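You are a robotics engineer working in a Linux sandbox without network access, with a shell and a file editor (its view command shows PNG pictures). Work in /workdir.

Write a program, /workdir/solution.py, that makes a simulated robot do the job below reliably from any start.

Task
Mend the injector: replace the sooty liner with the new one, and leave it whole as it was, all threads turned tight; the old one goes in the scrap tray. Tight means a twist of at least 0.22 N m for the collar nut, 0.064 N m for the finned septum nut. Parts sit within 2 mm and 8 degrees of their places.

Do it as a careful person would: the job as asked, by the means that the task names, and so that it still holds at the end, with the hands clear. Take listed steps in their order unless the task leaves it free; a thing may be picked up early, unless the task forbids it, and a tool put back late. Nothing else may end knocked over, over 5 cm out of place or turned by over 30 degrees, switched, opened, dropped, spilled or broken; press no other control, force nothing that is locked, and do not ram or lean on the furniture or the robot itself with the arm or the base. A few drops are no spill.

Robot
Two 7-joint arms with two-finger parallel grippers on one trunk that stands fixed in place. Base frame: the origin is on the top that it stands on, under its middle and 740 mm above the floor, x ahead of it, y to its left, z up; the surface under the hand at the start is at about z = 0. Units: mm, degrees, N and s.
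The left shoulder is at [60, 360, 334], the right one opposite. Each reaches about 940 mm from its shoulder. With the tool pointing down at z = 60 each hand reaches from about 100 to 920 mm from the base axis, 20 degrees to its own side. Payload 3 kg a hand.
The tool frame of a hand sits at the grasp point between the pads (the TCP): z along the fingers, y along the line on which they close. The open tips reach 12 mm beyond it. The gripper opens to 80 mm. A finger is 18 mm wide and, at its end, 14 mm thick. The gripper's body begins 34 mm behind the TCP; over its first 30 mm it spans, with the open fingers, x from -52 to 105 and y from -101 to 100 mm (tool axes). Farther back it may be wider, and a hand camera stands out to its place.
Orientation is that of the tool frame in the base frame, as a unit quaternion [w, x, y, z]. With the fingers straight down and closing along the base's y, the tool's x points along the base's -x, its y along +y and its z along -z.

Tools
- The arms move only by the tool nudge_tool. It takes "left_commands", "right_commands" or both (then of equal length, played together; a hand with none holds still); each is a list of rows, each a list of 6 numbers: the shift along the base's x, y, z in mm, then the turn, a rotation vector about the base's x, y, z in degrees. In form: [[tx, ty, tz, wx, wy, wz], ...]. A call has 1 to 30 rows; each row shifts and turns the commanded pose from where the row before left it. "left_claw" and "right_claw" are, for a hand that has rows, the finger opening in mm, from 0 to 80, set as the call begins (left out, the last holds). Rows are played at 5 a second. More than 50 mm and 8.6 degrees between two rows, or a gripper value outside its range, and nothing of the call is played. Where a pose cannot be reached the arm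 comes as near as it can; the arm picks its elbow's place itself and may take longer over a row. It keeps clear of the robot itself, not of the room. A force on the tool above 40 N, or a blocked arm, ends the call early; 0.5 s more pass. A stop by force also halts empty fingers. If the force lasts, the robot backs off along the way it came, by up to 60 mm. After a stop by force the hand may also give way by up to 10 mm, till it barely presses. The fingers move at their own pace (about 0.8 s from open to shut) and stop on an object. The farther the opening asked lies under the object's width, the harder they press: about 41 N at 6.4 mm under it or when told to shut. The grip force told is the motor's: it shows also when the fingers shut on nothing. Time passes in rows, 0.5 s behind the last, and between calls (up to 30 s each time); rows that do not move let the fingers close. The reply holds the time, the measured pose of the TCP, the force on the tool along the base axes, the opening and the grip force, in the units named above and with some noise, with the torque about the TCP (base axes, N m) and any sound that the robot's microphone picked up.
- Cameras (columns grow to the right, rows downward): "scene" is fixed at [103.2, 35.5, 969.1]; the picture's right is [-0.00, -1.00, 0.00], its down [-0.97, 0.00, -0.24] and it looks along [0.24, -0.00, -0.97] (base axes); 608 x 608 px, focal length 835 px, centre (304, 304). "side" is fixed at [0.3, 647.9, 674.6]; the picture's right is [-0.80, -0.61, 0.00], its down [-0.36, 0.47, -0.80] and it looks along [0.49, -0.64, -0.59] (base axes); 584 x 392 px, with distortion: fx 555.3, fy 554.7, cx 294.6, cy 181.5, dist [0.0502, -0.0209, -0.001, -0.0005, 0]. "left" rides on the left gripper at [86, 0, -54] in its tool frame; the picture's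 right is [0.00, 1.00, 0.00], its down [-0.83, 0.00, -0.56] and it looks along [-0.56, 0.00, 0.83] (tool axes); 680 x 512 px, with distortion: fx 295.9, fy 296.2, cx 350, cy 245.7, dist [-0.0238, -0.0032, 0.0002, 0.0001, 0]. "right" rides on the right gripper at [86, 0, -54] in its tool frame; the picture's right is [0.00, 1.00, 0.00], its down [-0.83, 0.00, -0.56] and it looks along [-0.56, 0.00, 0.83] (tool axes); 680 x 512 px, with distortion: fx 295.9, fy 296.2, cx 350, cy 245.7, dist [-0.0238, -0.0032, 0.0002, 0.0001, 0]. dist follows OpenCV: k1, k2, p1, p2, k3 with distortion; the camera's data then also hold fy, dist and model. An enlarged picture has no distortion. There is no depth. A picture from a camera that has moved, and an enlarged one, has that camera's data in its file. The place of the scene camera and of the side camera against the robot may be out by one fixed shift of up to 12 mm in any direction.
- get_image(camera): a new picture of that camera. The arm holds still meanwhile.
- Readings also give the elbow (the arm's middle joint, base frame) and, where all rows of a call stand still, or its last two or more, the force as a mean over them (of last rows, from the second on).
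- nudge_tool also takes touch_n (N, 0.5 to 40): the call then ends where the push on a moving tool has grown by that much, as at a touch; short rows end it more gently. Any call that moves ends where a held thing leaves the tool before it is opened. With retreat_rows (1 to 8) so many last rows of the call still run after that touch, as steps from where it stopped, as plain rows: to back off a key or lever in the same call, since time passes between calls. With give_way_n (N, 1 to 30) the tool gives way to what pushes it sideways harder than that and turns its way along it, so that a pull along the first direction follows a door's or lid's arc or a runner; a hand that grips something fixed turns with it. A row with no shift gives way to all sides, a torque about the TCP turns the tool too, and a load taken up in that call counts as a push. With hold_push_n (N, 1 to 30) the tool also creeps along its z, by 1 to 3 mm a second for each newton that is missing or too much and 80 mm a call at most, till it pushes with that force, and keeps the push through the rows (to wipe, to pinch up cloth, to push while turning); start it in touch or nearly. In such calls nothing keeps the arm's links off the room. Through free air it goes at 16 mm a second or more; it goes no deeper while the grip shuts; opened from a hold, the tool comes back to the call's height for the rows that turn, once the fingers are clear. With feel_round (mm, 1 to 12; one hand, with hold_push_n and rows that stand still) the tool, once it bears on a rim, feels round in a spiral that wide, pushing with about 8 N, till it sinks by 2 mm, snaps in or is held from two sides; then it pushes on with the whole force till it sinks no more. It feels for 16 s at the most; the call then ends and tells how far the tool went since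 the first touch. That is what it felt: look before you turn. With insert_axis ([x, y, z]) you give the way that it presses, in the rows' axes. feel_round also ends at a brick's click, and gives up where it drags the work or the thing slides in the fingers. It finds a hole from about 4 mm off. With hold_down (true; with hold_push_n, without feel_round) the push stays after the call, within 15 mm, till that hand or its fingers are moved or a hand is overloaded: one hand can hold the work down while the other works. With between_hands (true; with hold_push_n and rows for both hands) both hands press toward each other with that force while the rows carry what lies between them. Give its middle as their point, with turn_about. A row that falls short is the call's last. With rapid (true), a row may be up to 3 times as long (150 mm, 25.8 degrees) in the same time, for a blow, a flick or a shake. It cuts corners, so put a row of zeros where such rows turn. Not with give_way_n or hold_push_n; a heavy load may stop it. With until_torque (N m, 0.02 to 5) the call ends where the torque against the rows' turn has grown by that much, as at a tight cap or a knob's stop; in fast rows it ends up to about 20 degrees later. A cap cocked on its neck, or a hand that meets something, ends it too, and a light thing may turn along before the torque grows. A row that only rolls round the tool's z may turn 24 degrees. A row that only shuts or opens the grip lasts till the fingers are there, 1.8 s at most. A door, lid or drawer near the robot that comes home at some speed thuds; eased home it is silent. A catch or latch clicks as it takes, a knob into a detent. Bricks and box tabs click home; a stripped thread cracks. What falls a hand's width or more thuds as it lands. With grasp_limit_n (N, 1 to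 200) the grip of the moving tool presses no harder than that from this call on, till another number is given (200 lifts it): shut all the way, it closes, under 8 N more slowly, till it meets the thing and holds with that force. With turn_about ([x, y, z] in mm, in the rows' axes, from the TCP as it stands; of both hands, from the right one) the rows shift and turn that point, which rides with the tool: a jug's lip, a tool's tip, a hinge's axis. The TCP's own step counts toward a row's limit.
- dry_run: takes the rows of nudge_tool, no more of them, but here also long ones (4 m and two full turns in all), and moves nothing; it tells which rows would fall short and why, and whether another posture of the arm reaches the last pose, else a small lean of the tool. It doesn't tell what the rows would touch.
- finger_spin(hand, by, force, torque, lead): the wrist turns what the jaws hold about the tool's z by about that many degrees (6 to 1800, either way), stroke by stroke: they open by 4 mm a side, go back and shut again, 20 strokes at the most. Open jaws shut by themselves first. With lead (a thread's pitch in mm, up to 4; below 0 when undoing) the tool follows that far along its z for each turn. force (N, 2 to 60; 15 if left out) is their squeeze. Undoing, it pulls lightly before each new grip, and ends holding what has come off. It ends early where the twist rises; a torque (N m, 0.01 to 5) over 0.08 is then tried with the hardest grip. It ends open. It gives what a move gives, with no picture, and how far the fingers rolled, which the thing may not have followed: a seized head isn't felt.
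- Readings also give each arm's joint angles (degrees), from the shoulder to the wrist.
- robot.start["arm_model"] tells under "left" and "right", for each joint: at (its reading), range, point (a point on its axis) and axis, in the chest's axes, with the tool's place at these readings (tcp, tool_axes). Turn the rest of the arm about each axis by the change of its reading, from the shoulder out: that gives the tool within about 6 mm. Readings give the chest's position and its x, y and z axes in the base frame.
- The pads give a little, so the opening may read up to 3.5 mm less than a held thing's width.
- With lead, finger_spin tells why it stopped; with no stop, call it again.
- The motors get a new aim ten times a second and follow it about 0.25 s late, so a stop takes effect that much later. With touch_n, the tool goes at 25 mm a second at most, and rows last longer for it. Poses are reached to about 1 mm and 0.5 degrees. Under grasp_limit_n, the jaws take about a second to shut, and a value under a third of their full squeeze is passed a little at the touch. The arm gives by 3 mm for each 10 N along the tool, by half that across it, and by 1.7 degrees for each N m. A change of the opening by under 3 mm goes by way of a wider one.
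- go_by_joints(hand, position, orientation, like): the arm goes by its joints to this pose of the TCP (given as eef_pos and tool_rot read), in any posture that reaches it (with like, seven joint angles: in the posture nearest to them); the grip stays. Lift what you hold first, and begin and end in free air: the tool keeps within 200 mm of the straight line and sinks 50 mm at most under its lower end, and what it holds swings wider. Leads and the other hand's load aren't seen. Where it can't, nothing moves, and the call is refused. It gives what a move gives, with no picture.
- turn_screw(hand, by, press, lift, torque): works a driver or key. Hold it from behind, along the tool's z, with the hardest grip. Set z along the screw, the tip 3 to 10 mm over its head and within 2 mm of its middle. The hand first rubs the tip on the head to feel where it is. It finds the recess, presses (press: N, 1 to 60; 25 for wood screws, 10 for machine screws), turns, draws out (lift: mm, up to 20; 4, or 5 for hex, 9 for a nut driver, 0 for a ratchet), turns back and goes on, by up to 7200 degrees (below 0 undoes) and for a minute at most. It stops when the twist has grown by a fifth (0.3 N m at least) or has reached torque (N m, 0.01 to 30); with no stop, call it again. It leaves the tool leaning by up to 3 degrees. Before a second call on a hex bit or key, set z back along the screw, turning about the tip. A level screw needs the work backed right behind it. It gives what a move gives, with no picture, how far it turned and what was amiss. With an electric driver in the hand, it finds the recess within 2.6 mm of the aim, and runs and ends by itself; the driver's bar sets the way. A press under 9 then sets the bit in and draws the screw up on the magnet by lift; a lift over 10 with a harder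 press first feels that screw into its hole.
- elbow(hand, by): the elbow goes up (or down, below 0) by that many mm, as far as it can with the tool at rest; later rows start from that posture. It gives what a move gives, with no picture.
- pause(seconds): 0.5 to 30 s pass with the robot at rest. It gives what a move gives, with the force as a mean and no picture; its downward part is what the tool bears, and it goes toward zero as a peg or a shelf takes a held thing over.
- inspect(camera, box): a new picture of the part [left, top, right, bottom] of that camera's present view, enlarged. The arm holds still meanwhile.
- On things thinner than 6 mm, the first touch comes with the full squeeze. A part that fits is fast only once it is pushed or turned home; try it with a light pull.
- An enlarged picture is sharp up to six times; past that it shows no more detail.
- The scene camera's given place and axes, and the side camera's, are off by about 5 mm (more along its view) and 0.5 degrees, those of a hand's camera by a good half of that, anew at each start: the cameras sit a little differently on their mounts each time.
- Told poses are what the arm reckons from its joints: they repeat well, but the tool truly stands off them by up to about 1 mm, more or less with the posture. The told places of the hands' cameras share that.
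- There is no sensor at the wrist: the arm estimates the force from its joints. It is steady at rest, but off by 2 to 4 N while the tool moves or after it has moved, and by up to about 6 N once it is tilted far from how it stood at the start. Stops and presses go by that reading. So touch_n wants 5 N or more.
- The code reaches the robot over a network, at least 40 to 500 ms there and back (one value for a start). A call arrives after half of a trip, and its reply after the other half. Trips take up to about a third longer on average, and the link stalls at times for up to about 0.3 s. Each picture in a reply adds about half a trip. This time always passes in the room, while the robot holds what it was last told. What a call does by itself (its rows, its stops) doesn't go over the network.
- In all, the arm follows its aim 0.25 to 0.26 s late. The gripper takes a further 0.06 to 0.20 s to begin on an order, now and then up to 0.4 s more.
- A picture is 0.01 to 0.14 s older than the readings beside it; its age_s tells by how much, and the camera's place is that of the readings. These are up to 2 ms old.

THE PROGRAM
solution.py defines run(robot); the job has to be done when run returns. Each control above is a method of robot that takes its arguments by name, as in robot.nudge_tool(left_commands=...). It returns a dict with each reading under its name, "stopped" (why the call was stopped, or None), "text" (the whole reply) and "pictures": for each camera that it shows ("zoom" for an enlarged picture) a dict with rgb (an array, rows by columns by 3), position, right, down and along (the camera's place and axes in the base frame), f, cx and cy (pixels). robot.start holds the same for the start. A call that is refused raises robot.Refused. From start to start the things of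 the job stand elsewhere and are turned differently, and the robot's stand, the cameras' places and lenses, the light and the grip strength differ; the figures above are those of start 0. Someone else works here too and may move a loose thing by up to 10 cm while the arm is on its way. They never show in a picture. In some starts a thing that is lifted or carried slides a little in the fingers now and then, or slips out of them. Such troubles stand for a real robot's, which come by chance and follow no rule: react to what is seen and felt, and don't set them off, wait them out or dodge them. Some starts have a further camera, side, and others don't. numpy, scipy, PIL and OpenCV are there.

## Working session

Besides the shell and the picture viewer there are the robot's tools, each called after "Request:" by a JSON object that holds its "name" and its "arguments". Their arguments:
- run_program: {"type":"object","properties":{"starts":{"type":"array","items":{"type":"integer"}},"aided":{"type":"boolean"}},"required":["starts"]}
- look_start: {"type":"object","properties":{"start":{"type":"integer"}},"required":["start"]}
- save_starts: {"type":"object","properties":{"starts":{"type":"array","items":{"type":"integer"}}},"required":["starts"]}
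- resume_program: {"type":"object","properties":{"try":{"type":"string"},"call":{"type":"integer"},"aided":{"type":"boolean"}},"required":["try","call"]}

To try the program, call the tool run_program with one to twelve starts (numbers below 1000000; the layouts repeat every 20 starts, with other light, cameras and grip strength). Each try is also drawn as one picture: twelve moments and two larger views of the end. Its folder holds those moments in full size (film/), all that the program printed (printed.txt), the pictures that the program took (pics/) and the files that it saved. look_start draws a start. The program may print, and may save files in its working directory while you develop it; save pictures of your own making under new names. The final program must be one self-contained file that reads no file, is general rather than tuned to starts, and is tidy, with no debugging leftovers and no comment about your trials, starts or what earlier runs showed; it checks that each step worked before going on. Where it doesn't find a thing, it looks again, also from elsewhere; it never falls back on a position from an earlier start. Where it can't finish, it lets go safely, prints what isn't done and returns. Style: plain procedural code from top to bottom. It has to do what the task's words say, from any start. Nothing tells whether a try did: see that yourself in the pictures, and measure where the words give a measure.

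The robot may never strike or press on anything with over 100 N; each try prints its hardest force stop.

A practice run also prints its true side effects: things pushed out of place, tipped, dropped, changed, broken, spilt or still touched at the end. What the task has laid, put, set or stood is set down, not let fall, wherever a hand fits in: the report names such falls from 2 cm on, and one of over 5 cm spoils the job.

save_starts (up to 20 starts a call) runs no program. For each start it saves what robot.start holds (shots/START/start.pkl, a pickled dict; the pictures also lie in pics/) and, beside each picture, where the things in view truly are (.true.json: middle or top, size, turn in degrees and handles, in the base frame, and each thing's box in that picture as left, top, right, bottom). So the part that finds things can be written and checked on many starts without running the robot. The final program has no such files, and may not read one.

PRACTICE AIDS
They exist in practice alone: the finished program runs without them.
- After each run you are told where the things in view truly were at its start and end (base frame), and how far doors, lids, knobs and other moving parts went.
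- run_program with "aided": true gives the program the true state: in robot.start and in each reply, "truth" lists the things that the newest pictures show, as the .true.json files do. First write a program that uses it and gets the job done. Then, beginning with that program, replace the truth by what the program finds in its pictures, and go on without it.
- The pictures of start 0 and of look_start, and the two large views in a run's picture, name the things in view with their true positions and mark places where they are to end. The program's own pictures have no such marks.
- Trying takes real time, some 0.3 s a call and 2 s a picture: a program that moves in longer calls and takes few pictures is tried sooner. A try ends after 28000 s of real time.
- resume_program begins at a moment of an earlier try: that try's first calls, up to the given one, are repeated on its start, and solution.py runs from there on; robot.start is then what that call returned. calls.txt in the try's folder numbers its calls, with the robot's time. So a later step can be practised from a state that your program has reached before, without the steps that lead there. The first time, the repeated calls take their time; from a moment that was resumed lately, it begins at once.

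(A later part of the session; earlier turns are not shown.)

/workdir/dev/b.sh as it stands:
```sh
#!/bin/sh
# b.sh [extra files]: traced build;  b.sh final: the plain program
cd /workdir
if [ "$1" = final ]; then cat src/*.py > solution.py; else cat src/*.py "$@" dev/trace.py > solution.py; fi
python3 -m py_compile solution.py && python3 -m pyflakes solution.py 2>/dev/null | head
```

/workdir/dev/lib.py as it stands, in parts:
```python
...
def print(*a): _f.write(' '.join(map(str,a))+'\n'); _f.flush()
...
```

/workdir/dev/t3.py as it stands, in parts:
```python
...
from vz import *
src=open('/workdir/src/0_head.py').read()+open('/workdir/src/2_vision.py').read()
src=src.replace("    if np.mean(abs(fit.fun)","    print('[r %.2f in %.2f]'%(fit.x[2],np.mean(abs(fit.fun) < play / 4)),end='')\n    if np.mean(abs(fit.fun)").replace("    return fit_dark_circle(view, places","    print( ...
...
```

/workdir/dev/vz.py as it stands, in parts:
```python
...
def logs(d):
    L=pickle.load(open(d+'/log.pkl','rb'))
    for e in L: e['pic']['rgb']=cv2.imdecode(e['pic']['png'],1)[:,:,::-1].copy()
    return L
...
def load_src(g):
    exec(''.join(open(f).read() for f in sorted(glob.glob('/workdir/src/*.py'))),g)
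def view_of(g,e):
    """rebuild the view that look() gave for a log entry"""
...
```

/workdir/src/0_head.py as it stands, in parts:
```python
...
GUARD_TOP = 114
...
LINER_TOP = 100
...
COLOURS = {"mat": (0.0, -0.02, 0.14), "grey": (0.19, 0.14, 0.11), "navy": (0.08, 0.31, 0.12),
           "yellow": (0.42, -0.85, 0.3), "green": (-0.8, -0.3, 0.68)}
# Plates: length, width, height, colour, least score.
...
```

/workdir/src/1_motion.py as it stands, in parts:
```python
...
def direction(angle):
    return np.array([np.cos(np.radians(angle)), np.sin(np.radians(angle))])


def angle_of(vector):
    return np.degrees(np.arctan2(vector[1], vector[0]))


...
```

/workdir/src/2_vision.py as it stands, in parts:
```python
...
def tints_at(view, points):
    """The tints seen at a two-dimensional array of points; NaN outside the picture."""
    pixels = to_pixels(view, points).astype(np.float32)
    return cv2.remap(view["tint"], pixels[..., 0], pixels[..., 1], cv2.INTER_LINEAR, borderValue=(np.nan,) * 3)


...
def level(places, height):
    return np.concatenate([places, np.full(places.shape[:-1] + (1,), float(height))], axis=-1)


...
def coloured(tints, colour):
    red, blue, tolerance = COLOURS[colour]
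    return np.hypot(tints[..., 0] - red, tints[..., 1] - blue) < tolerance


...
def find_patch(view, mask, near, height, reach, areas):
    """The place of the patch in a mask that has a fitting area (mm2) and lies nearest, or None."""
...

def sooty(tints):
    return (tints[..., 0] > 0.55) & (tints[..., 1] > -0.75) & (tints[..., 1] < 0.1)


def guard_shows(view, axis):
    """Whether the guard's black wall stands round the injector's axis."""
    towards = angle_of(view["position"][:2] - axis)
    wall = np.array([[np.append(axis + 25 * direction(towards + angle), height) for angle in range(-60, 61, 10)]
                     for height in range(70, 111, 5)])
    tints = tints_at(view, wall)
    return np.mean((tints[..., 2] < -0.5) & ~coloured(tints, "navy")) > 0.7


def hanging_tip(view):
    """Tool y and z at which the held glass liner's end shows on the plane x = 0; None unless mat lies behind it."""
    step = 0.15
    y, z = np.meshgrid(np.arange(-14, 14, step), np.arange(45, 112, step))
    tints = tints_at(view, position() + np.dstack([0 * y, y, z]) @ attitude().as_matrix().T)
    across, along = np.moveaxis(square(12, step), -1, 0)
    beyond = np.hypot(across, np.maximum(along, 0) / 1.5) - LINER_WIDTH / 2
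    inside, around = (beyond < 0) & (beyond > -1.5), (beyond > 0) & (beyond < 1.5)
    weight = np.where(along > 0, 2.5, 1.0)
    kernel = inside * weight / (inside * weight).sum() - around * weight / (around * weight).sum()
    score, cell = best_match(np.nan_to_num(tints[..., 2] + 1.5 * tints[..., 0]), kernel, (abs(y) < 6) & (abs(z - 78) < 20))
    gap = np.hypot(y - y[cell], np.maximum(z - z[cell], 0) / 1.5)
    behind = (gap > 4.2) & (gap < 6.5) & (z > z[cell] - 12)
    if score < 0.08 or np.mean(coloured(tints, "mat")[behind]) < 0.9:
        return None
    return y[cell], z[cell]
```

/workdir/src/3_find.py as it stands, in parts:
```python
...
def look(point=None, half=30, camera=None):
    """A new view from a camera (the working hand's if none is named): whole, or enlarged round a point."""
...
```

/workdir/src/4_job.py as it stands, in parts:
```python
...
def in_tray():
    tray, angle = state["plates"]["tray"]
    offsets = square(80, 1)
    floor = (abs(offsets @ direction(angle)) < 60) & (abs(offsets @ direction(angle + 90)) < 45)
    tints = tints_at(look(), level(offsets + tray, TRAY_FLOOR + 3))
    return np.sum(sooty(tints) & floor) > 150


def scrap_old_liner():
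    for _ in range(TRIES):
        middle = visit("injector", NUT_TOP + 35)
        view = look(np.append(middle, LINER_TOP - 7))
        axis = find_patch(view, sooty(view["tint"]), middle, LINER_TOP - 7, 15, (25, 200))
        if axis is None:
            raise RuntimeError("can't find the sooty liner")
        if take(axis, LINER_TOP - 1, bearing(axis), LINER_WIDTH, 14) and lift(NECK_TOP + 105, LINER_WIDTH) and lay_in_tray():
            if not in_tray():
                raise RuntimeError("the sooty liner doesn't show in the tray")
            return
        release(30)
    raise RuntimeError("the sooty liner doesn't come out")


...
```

View /workdir/pics/a.png

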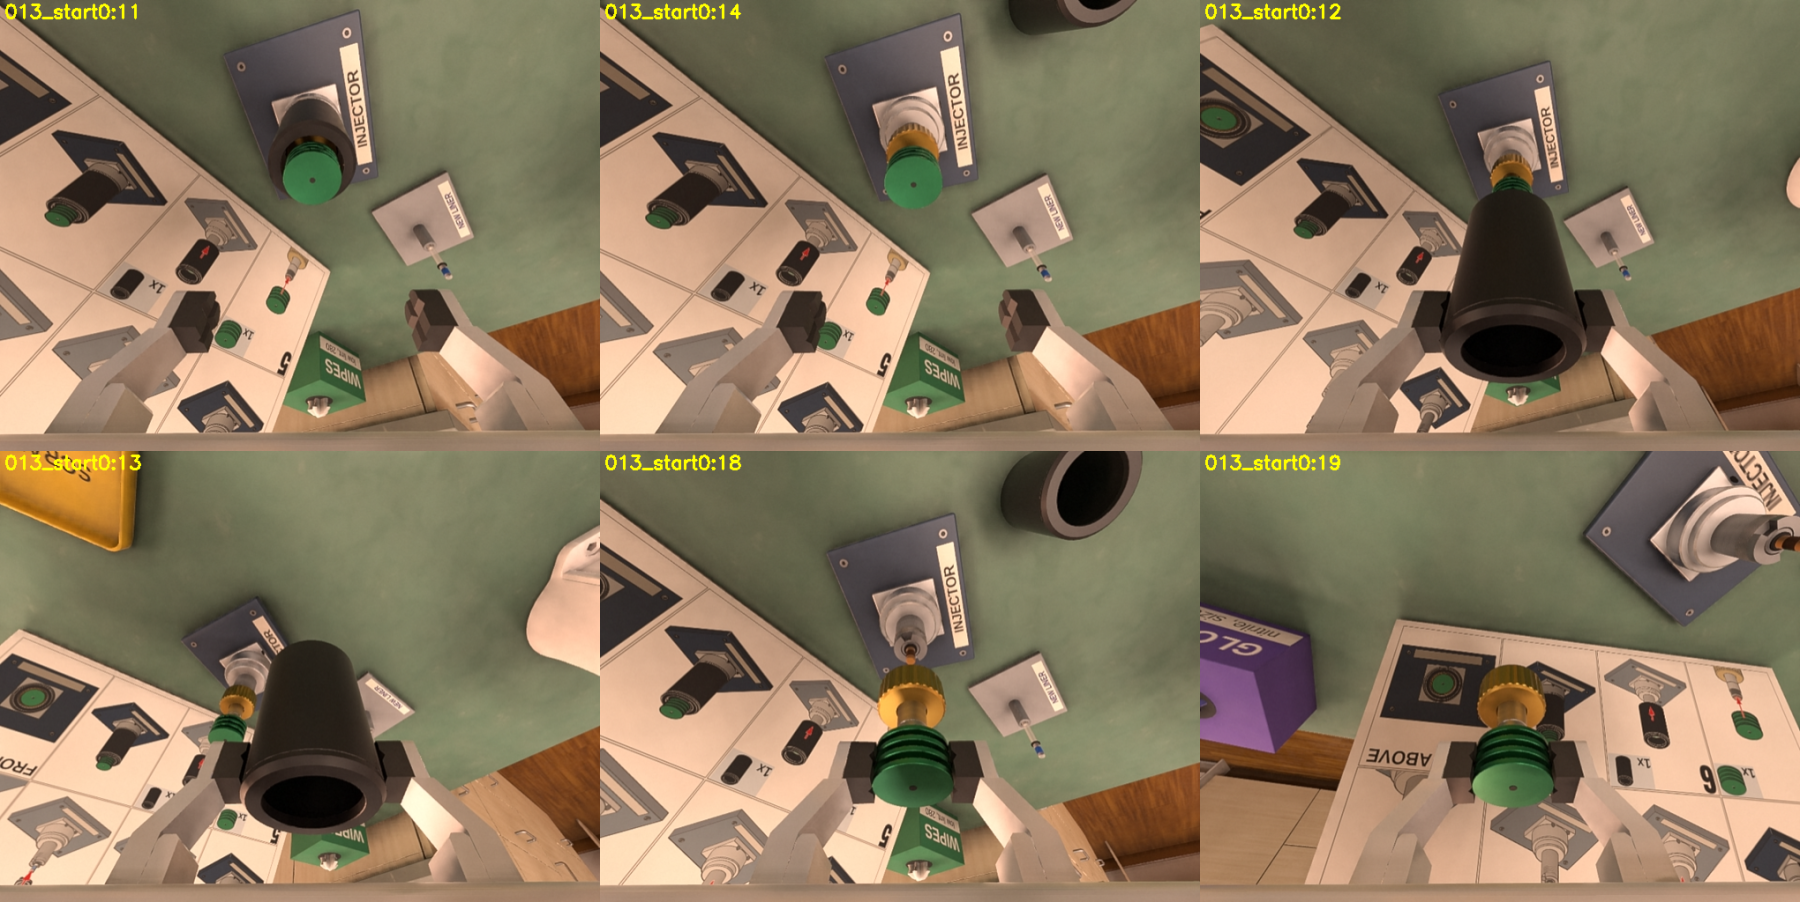

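```bash
cd /workdir && python3 - <<'E'
s=open('src/2_vision.py').read()
a=s.index('def sooty('); b=s.index('def hanging_tip')
s=s[:a]+'''def guard_shows(view, axis):
    """Whether the guard's black rim stands round the injector's axis."""
    towards = angle_of(view["position"][:2] - axis)
    rim = np.array([[axis + 22 * direction(towards + angle) for angle in range(-60, 61, 5)]])
    tints = tints_at(view, level(rim, GUARD_TOP))
    return np.mean(coloured(tints, "grey") & (tints[..., 2] < -0.3)) > 0.7


'''+s[b:]
open('src/2_vision.py','w').write(s)
s=open('src/0_head.py').read()
s=s.replace('''"green": (-0.8, -0.3, 0.68)}''','''"green": (-0.8, -0.3, 0.68), "orange": (0.55, -0.5, 0.19),
           "soot": (0.53, -0.19, 0.15)}''')
open('src/0_head.py','w').write(s)
s=open('src/4_job.py').read()
s=s.replace('''        view = look(np.append(middle, LINER_TOP - 7))
        axis = find_patch(view, sooty(view["tint"]), middle, LINER_TOP - 7, 15, (25, 200))
''','''        view = look(np.append(middle, LINER_TOP))
        axis = find_patch(view, coloured(view["tint"], "orange"), middle, LINER_TOP - 1, 15, (15, 90))
''')
s=s.replace("np.sum(sooty(tints) & floor) > 150",'np.sum(coloured(tints, "soot") & floor) > 100')
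open('src/4_job.py','w').write(s)
E
cat > dev/t5.py <<'E'
import sys; sys.path.insert(0,'/workdir/dev')
from vz import *
load_src(globals()); np.set_printoptions(precision=2,suppress=True,linewidth=200)
for s,ax in ((0,(385,111)),(5,(332,-74)),(8,(284,65)),(1,(240,44))):
    L=logs(f'runs/013_start{s}'); ax=np.array(ax,float)
    if s!=1:
        v=view_of(globals(),L[21]); print(ax,find_patch(v, coloured(v["tint"], "orange"), ax, LINER_TOP - 1, 15, (15, 90)))
    print([guard_shows(view_of(globals(),L[i]),ax) for i in (11,14) if i<len(L)])
E
python3 dev/t5.py; grep -h "view nut" runs/013_start[058]/log.txt | grep "131 15" ; dev/b.sh
```

```text
[385. 111.] [385.12 110.22]
[np.True_, np.False_]
[332. -74.] [331.37 -73.66]
[np.True_, np.False_]
[284.  65.] [283.8   66.38]
[np.True_, np.False_]
[np.True_, np.True_]
 < find_opening view nut [387.0, 113.0] 131 15 = [385.24, 111.15]
 < find_opening view nut [385.0, 111.0] 131 15 = [385.56, 110.51]
 < find_opening view nut [386.0, 111.0] 131 15 = [385.41, 110.64]
 < find_opening view nut [385.0, 111.0] 131 15 = [385.13, 110.41]
 < find_opening view nut [327.0, -74.0] 131 15 = [329.31, -74.93]
 < find_opening view nut [331.0, -73.0] 131 15 = [331.62, -73.8]
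 < find_opening view nut [331.0, -73.0] 131 15 = [331.46, -73.82]
 < find_opening view nut [331.0, -74.0] 131 15 = [331.25, -74.1]
 < find_opening view nut [286.0, 69.0] 131 15 = [283.72, 67.71]
 < find_opening view nut [284.0, 66.0] 131 15 = [284.02, 66.03]
 < find_opening view nut [284.0, 66.0] 131 15 = [283.92, 66.04]
 < find_opening view nut [283.0, 66.0] 131 15 = [283.8, 66.2]
```

Request:
{"name": "run_program", "arguments": {"starts": [0,1,5,8], "aided": true}}

```text
start 0: the program ran to its end; ended at 172 s after 121 calls; force stops 0; side effects: none; picture: runs/014_start0/film.png
truly, at the start (base frame, mm): injector base middle [385.0, 111.0, 42.0], turned -110.0 degrees; liner middle [348.0, 290.0, 47.0], turned -90.0 degrees; injector head middle [385.0, 111.0, 102.0], turned -110.0 degrees; collar nut middle [385.0, 111.0, 83.0], turned -110.0 degrees; finned septum nut middle [385.0, 111.0, 123.0], turned -110.0 degrees; heat guard middle [385.0, 111.0, 77.0], turned -110.0 degrees; scrap tray top [327.0, -129.0, 4.0], turned -74.0 degrees; injector leaflet middle [601.0, 98.0, 133.0], turned -83.0 degrees; purple glove carton middle [630.0, -285.0, 35.0], turned -96.0 degrees; green wipes box middle [630.0, 485.0, 40.0], turned -82.0 degrees; new liner stand middle [340.0, 290.0, 21.0], turned -90.0 degrees; scrap tray middle [327.0, -129.0, 11.0], turned -74.0 degrees
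truly, at the end (base frame, mm): injector base middle [385.0, 111.0, 42.0], turned -110.0 degrees; liner middle [348.0, 290.0, 47.0], turned -90.0 degrees; injector head middle [461.0, -19.0, 22.0], turned -151.0 degrees; collar nut middle [461.0, -19.0, 9.0], turned 172.0 degrees; finned septum nut middle [461.0, -19.0, 43.0], turned -151.0 degrees; heat guard middle [251.0, 92.0, 37.0], turned -124.0 degrees; sooty liner middle [325.0, -126.0, 8.0], turned -160.0 degrees; scrap tray top [328.0, -131.0, 4.0], turned -74.0 degrees; scrap tray middle [328.0, -131.0, 11.0], turned -74.0 degrees; injector leaflet middle [601.0, 98.0, 133.0], turned -83.0 degrees; purple glove carton middle [630.0, -285.0, 35.0], turned -96.0 degrees; green wipes box middle [630.0, 485.0, 40.0], turned -82.0 degrees
Stopped: the sooty liner doesn't show in the tray. Not done: scrap the sooty liner, fit the new liner, fit the head, tighten the collar nut, tighten the septum nut, fit the guard.

start 1: the program ran to its end; ended at 59 s after 51 calls; force stops 0; side effects: none; picture: runs/014_start1/film.png
truly, at the start (base frame, mm): injector base middle [240.0, 44.0, 42.0], turned -70.0 degrees; liner middle [332.0, 220.0, 47.0], turned -88.0 degrees; collar nut middle [240.0, 44.0, 83.0], turned -70.0 degrees; finned septum nut middle [240.0, 44.0, 123.0], turned -70.0 degrees; heat guard middle [240.0, 44.0, 77.0], turned -70.0 degrees; scrap tray top [322.0, -175.0, 4.0], turned -122.0 degrees; purple glove carton middle [630.0, -335.0, 35.0], turned -96.0 degrees; injector leaflet middle [593.0, 50.0, 133.0], turned -101.0 degrees; green wipes box middle [630.0, 435.0, 40.0], turned -82.0 degrees; new liner stand middle [324.0, 220.0, 21.0], turned -88.0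 degrees
truly, at the end (base frame, mm): injector base middle [240.0, 43.0, 42.0], turned -70.0 degrees; liner middle [332.0, 220.0, 47.0], turned -88.0 degrees; injector head middle [240.0, 43.0, 102.0], turned -70.0 degrees; collar nut middle [240.0, 43.0, 83.0], turned -70.0 degrees; finned septum nut middle [240.0, 43.0, 123.0], turned -70.0 degrees; heat guard middle [496.0, 248.0, 26.0], turned -129.0 degrees; scrap tray top [322.0, -175.0, 4.0], turned -122.0 degrees; new liner stand middle [324.0, 220.0, 21.0], turned -88.0 degrees; injector leaflet middle [594.0, 50.0, 133.0], turned -101.0 degrees; scrap tray middle [322.0, -175.0, 11.0], turned -122.0 degrees; green wipes box middle [630.0, 435.0, 40.0], turned -82.0 degrees
Stopped: can't find the guard standing on the bench. Not done: take the guard off, take the head off, scrap the sooty liner, fit the new liner, fit the head, tighten the collar nut, tighten the septum nut, fit the guard.

start 5: the program ran to its end; ended at 346 s after 243 calls; force stops 0; side effects: none; picture: runs/014_start5/film.png
truly, at the start (base frame, mm): injector base middle [332.0, -74.0, 42.0], turned -49.0 degrees; liner middle [339.0, 118.0, 47.0], turned -74.0 degrees; collar nut middle [332.0, -74.0, 83.0], turned -49.0 degrees; finned septum nut middle [332.0, -74.0, 123.0], turned -49.0 degrees; heat guard middle [332.0, -74.0, 77.0], turned -49.0 degrees; scrap tray top [348.0, -262.0, 4.0], turned -103.0 degrees; injector leaflet middle [604.0, -18.0, 133.0], turned -86.0 degrees; purple glove carton middle [630.0, -435.0, 35.0], turned -96.0 degrees; green wipes box middle [630.0, 335.0, 40.0], turned -82.0 degrees; new liner stand middle [331.0, 116.0, 21.0], turned -74.0 degrees; scrap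 tray middle [348.0, -262.0, 11.0], turned -103.0 degrees
truly, at the end (base frame, mm): injector base middle [330.0, -77.0, 42.0], turned -55.0 degrees; liner middle [330.0, -77.0, 61.0], turned -97.0 degrees; collar nut middle [330.0, -77.0, 83.0], turned -96.0 degrees; finned septum nut middle [330.0, -77.0, 123.0], turned -56.0 degrees; heat guard middle [330.0, -77.0, 77.0], turned -54.0 degrees; sooty liner middle [349.0, -257.0, 8.0], turned -12.0 degrees; scrap tray top [348.0, -263.0, 4.0], turned -103.0 degrees; scrap tray middle [348.0, -263.0, 11.0], turned -103.0 degrees; new liner stand middle [331.0, 115.0, 21.0], turned -74.0 degrees; injector leaflet middle [604.0, -18.0, 133.0], turned -86.0 degrees; centrifuge stop key middle [502.0, 754.0, 166.0], slid to -0.0 (shut 0.0, open 2.0); centrifuge start key middle [502.0, 794.0, 166.0], slid to -0.0 (shut 0.0, open 2.0)
truly, parts that move: centrifuge stop key slides from 0 (shut) to 2 (open) mm: -0 at the start, -0 to -0 on the way, -0 at the end; centrifuge start key slides from 0 (shut) to 2 (open) mm: -0 at the start, -0 to -0 on the way, -0 at the end
The injector is mended.

start 8: the program ran to its end; ended at 477 s after 289 calls; force stops 0; side effects: none; picture: runs/014_start8/film.png
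truly, at the start (base frame, mm): injector base middle [284.0, 65.0, 42.0], turned -150.0 degrees; liner middle [353.0, 262.0, 47.0], turned -63.0 degrees; collar nut middle [284.0, 65.0, 83.0], turned -150.0 degrees; finned septum nut middle [284.0, 65.0, 123.0], turned -150.0 degrees; heat guard middle [284.0, 65.0, 77.0], turned -150.0 degrees; scrap tray top [345.0, -124.0, 4.0], turned -109.0 degrees; green wipes box middle [630.0, 485.0, 40.0], turned -82.0 degrees; injector leaflet middle [621.0, 173.0, 133.0], turned -90.0 degrees; purple glove carton middle [630.0, -285.0, 35.0], turned -96.0 degrees; new liner stand middle [346.0, 259.0, 21.0], turned -63.0 degrees; scrap tray middle [345.0, -124.0, 11.0], turned -109.0 degrees
truly, at the end (base frame, mm): injector base middle [284.0, 66.0, 42.0], turned -172.0 degrees; liner middle [284.0, 66.0, 61.0], turned -91.0 degrees; collar nut middle [284.0, 66.0, 83.0], turned 135.0 degrees; finned septum nut middle [285.0, 66.0, 123.0], turned 179.0 degrees; heat guard middle [284.0, 66.0, 77.0], turned -171.0 degrees; sooty liner middle [347.0, -120.0, 8.0], turned 163.0 degrees; scrap tray top [345.0, -127.0, 4.0], turned -109.0 degrees; new liner stand middle [345.0, 259.0, 21.0], turned -63.0 degrees; scrap tray middle [345.0, -127.0, 11.0], turned -109.0 degrees; injector leaflet middle [621.0, 173.0, 133.0], turned -90.0 degrees; green wipes box middle [630.0, 485.0, 40.0], turned -82.0 degrees
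The injector is mended.
```

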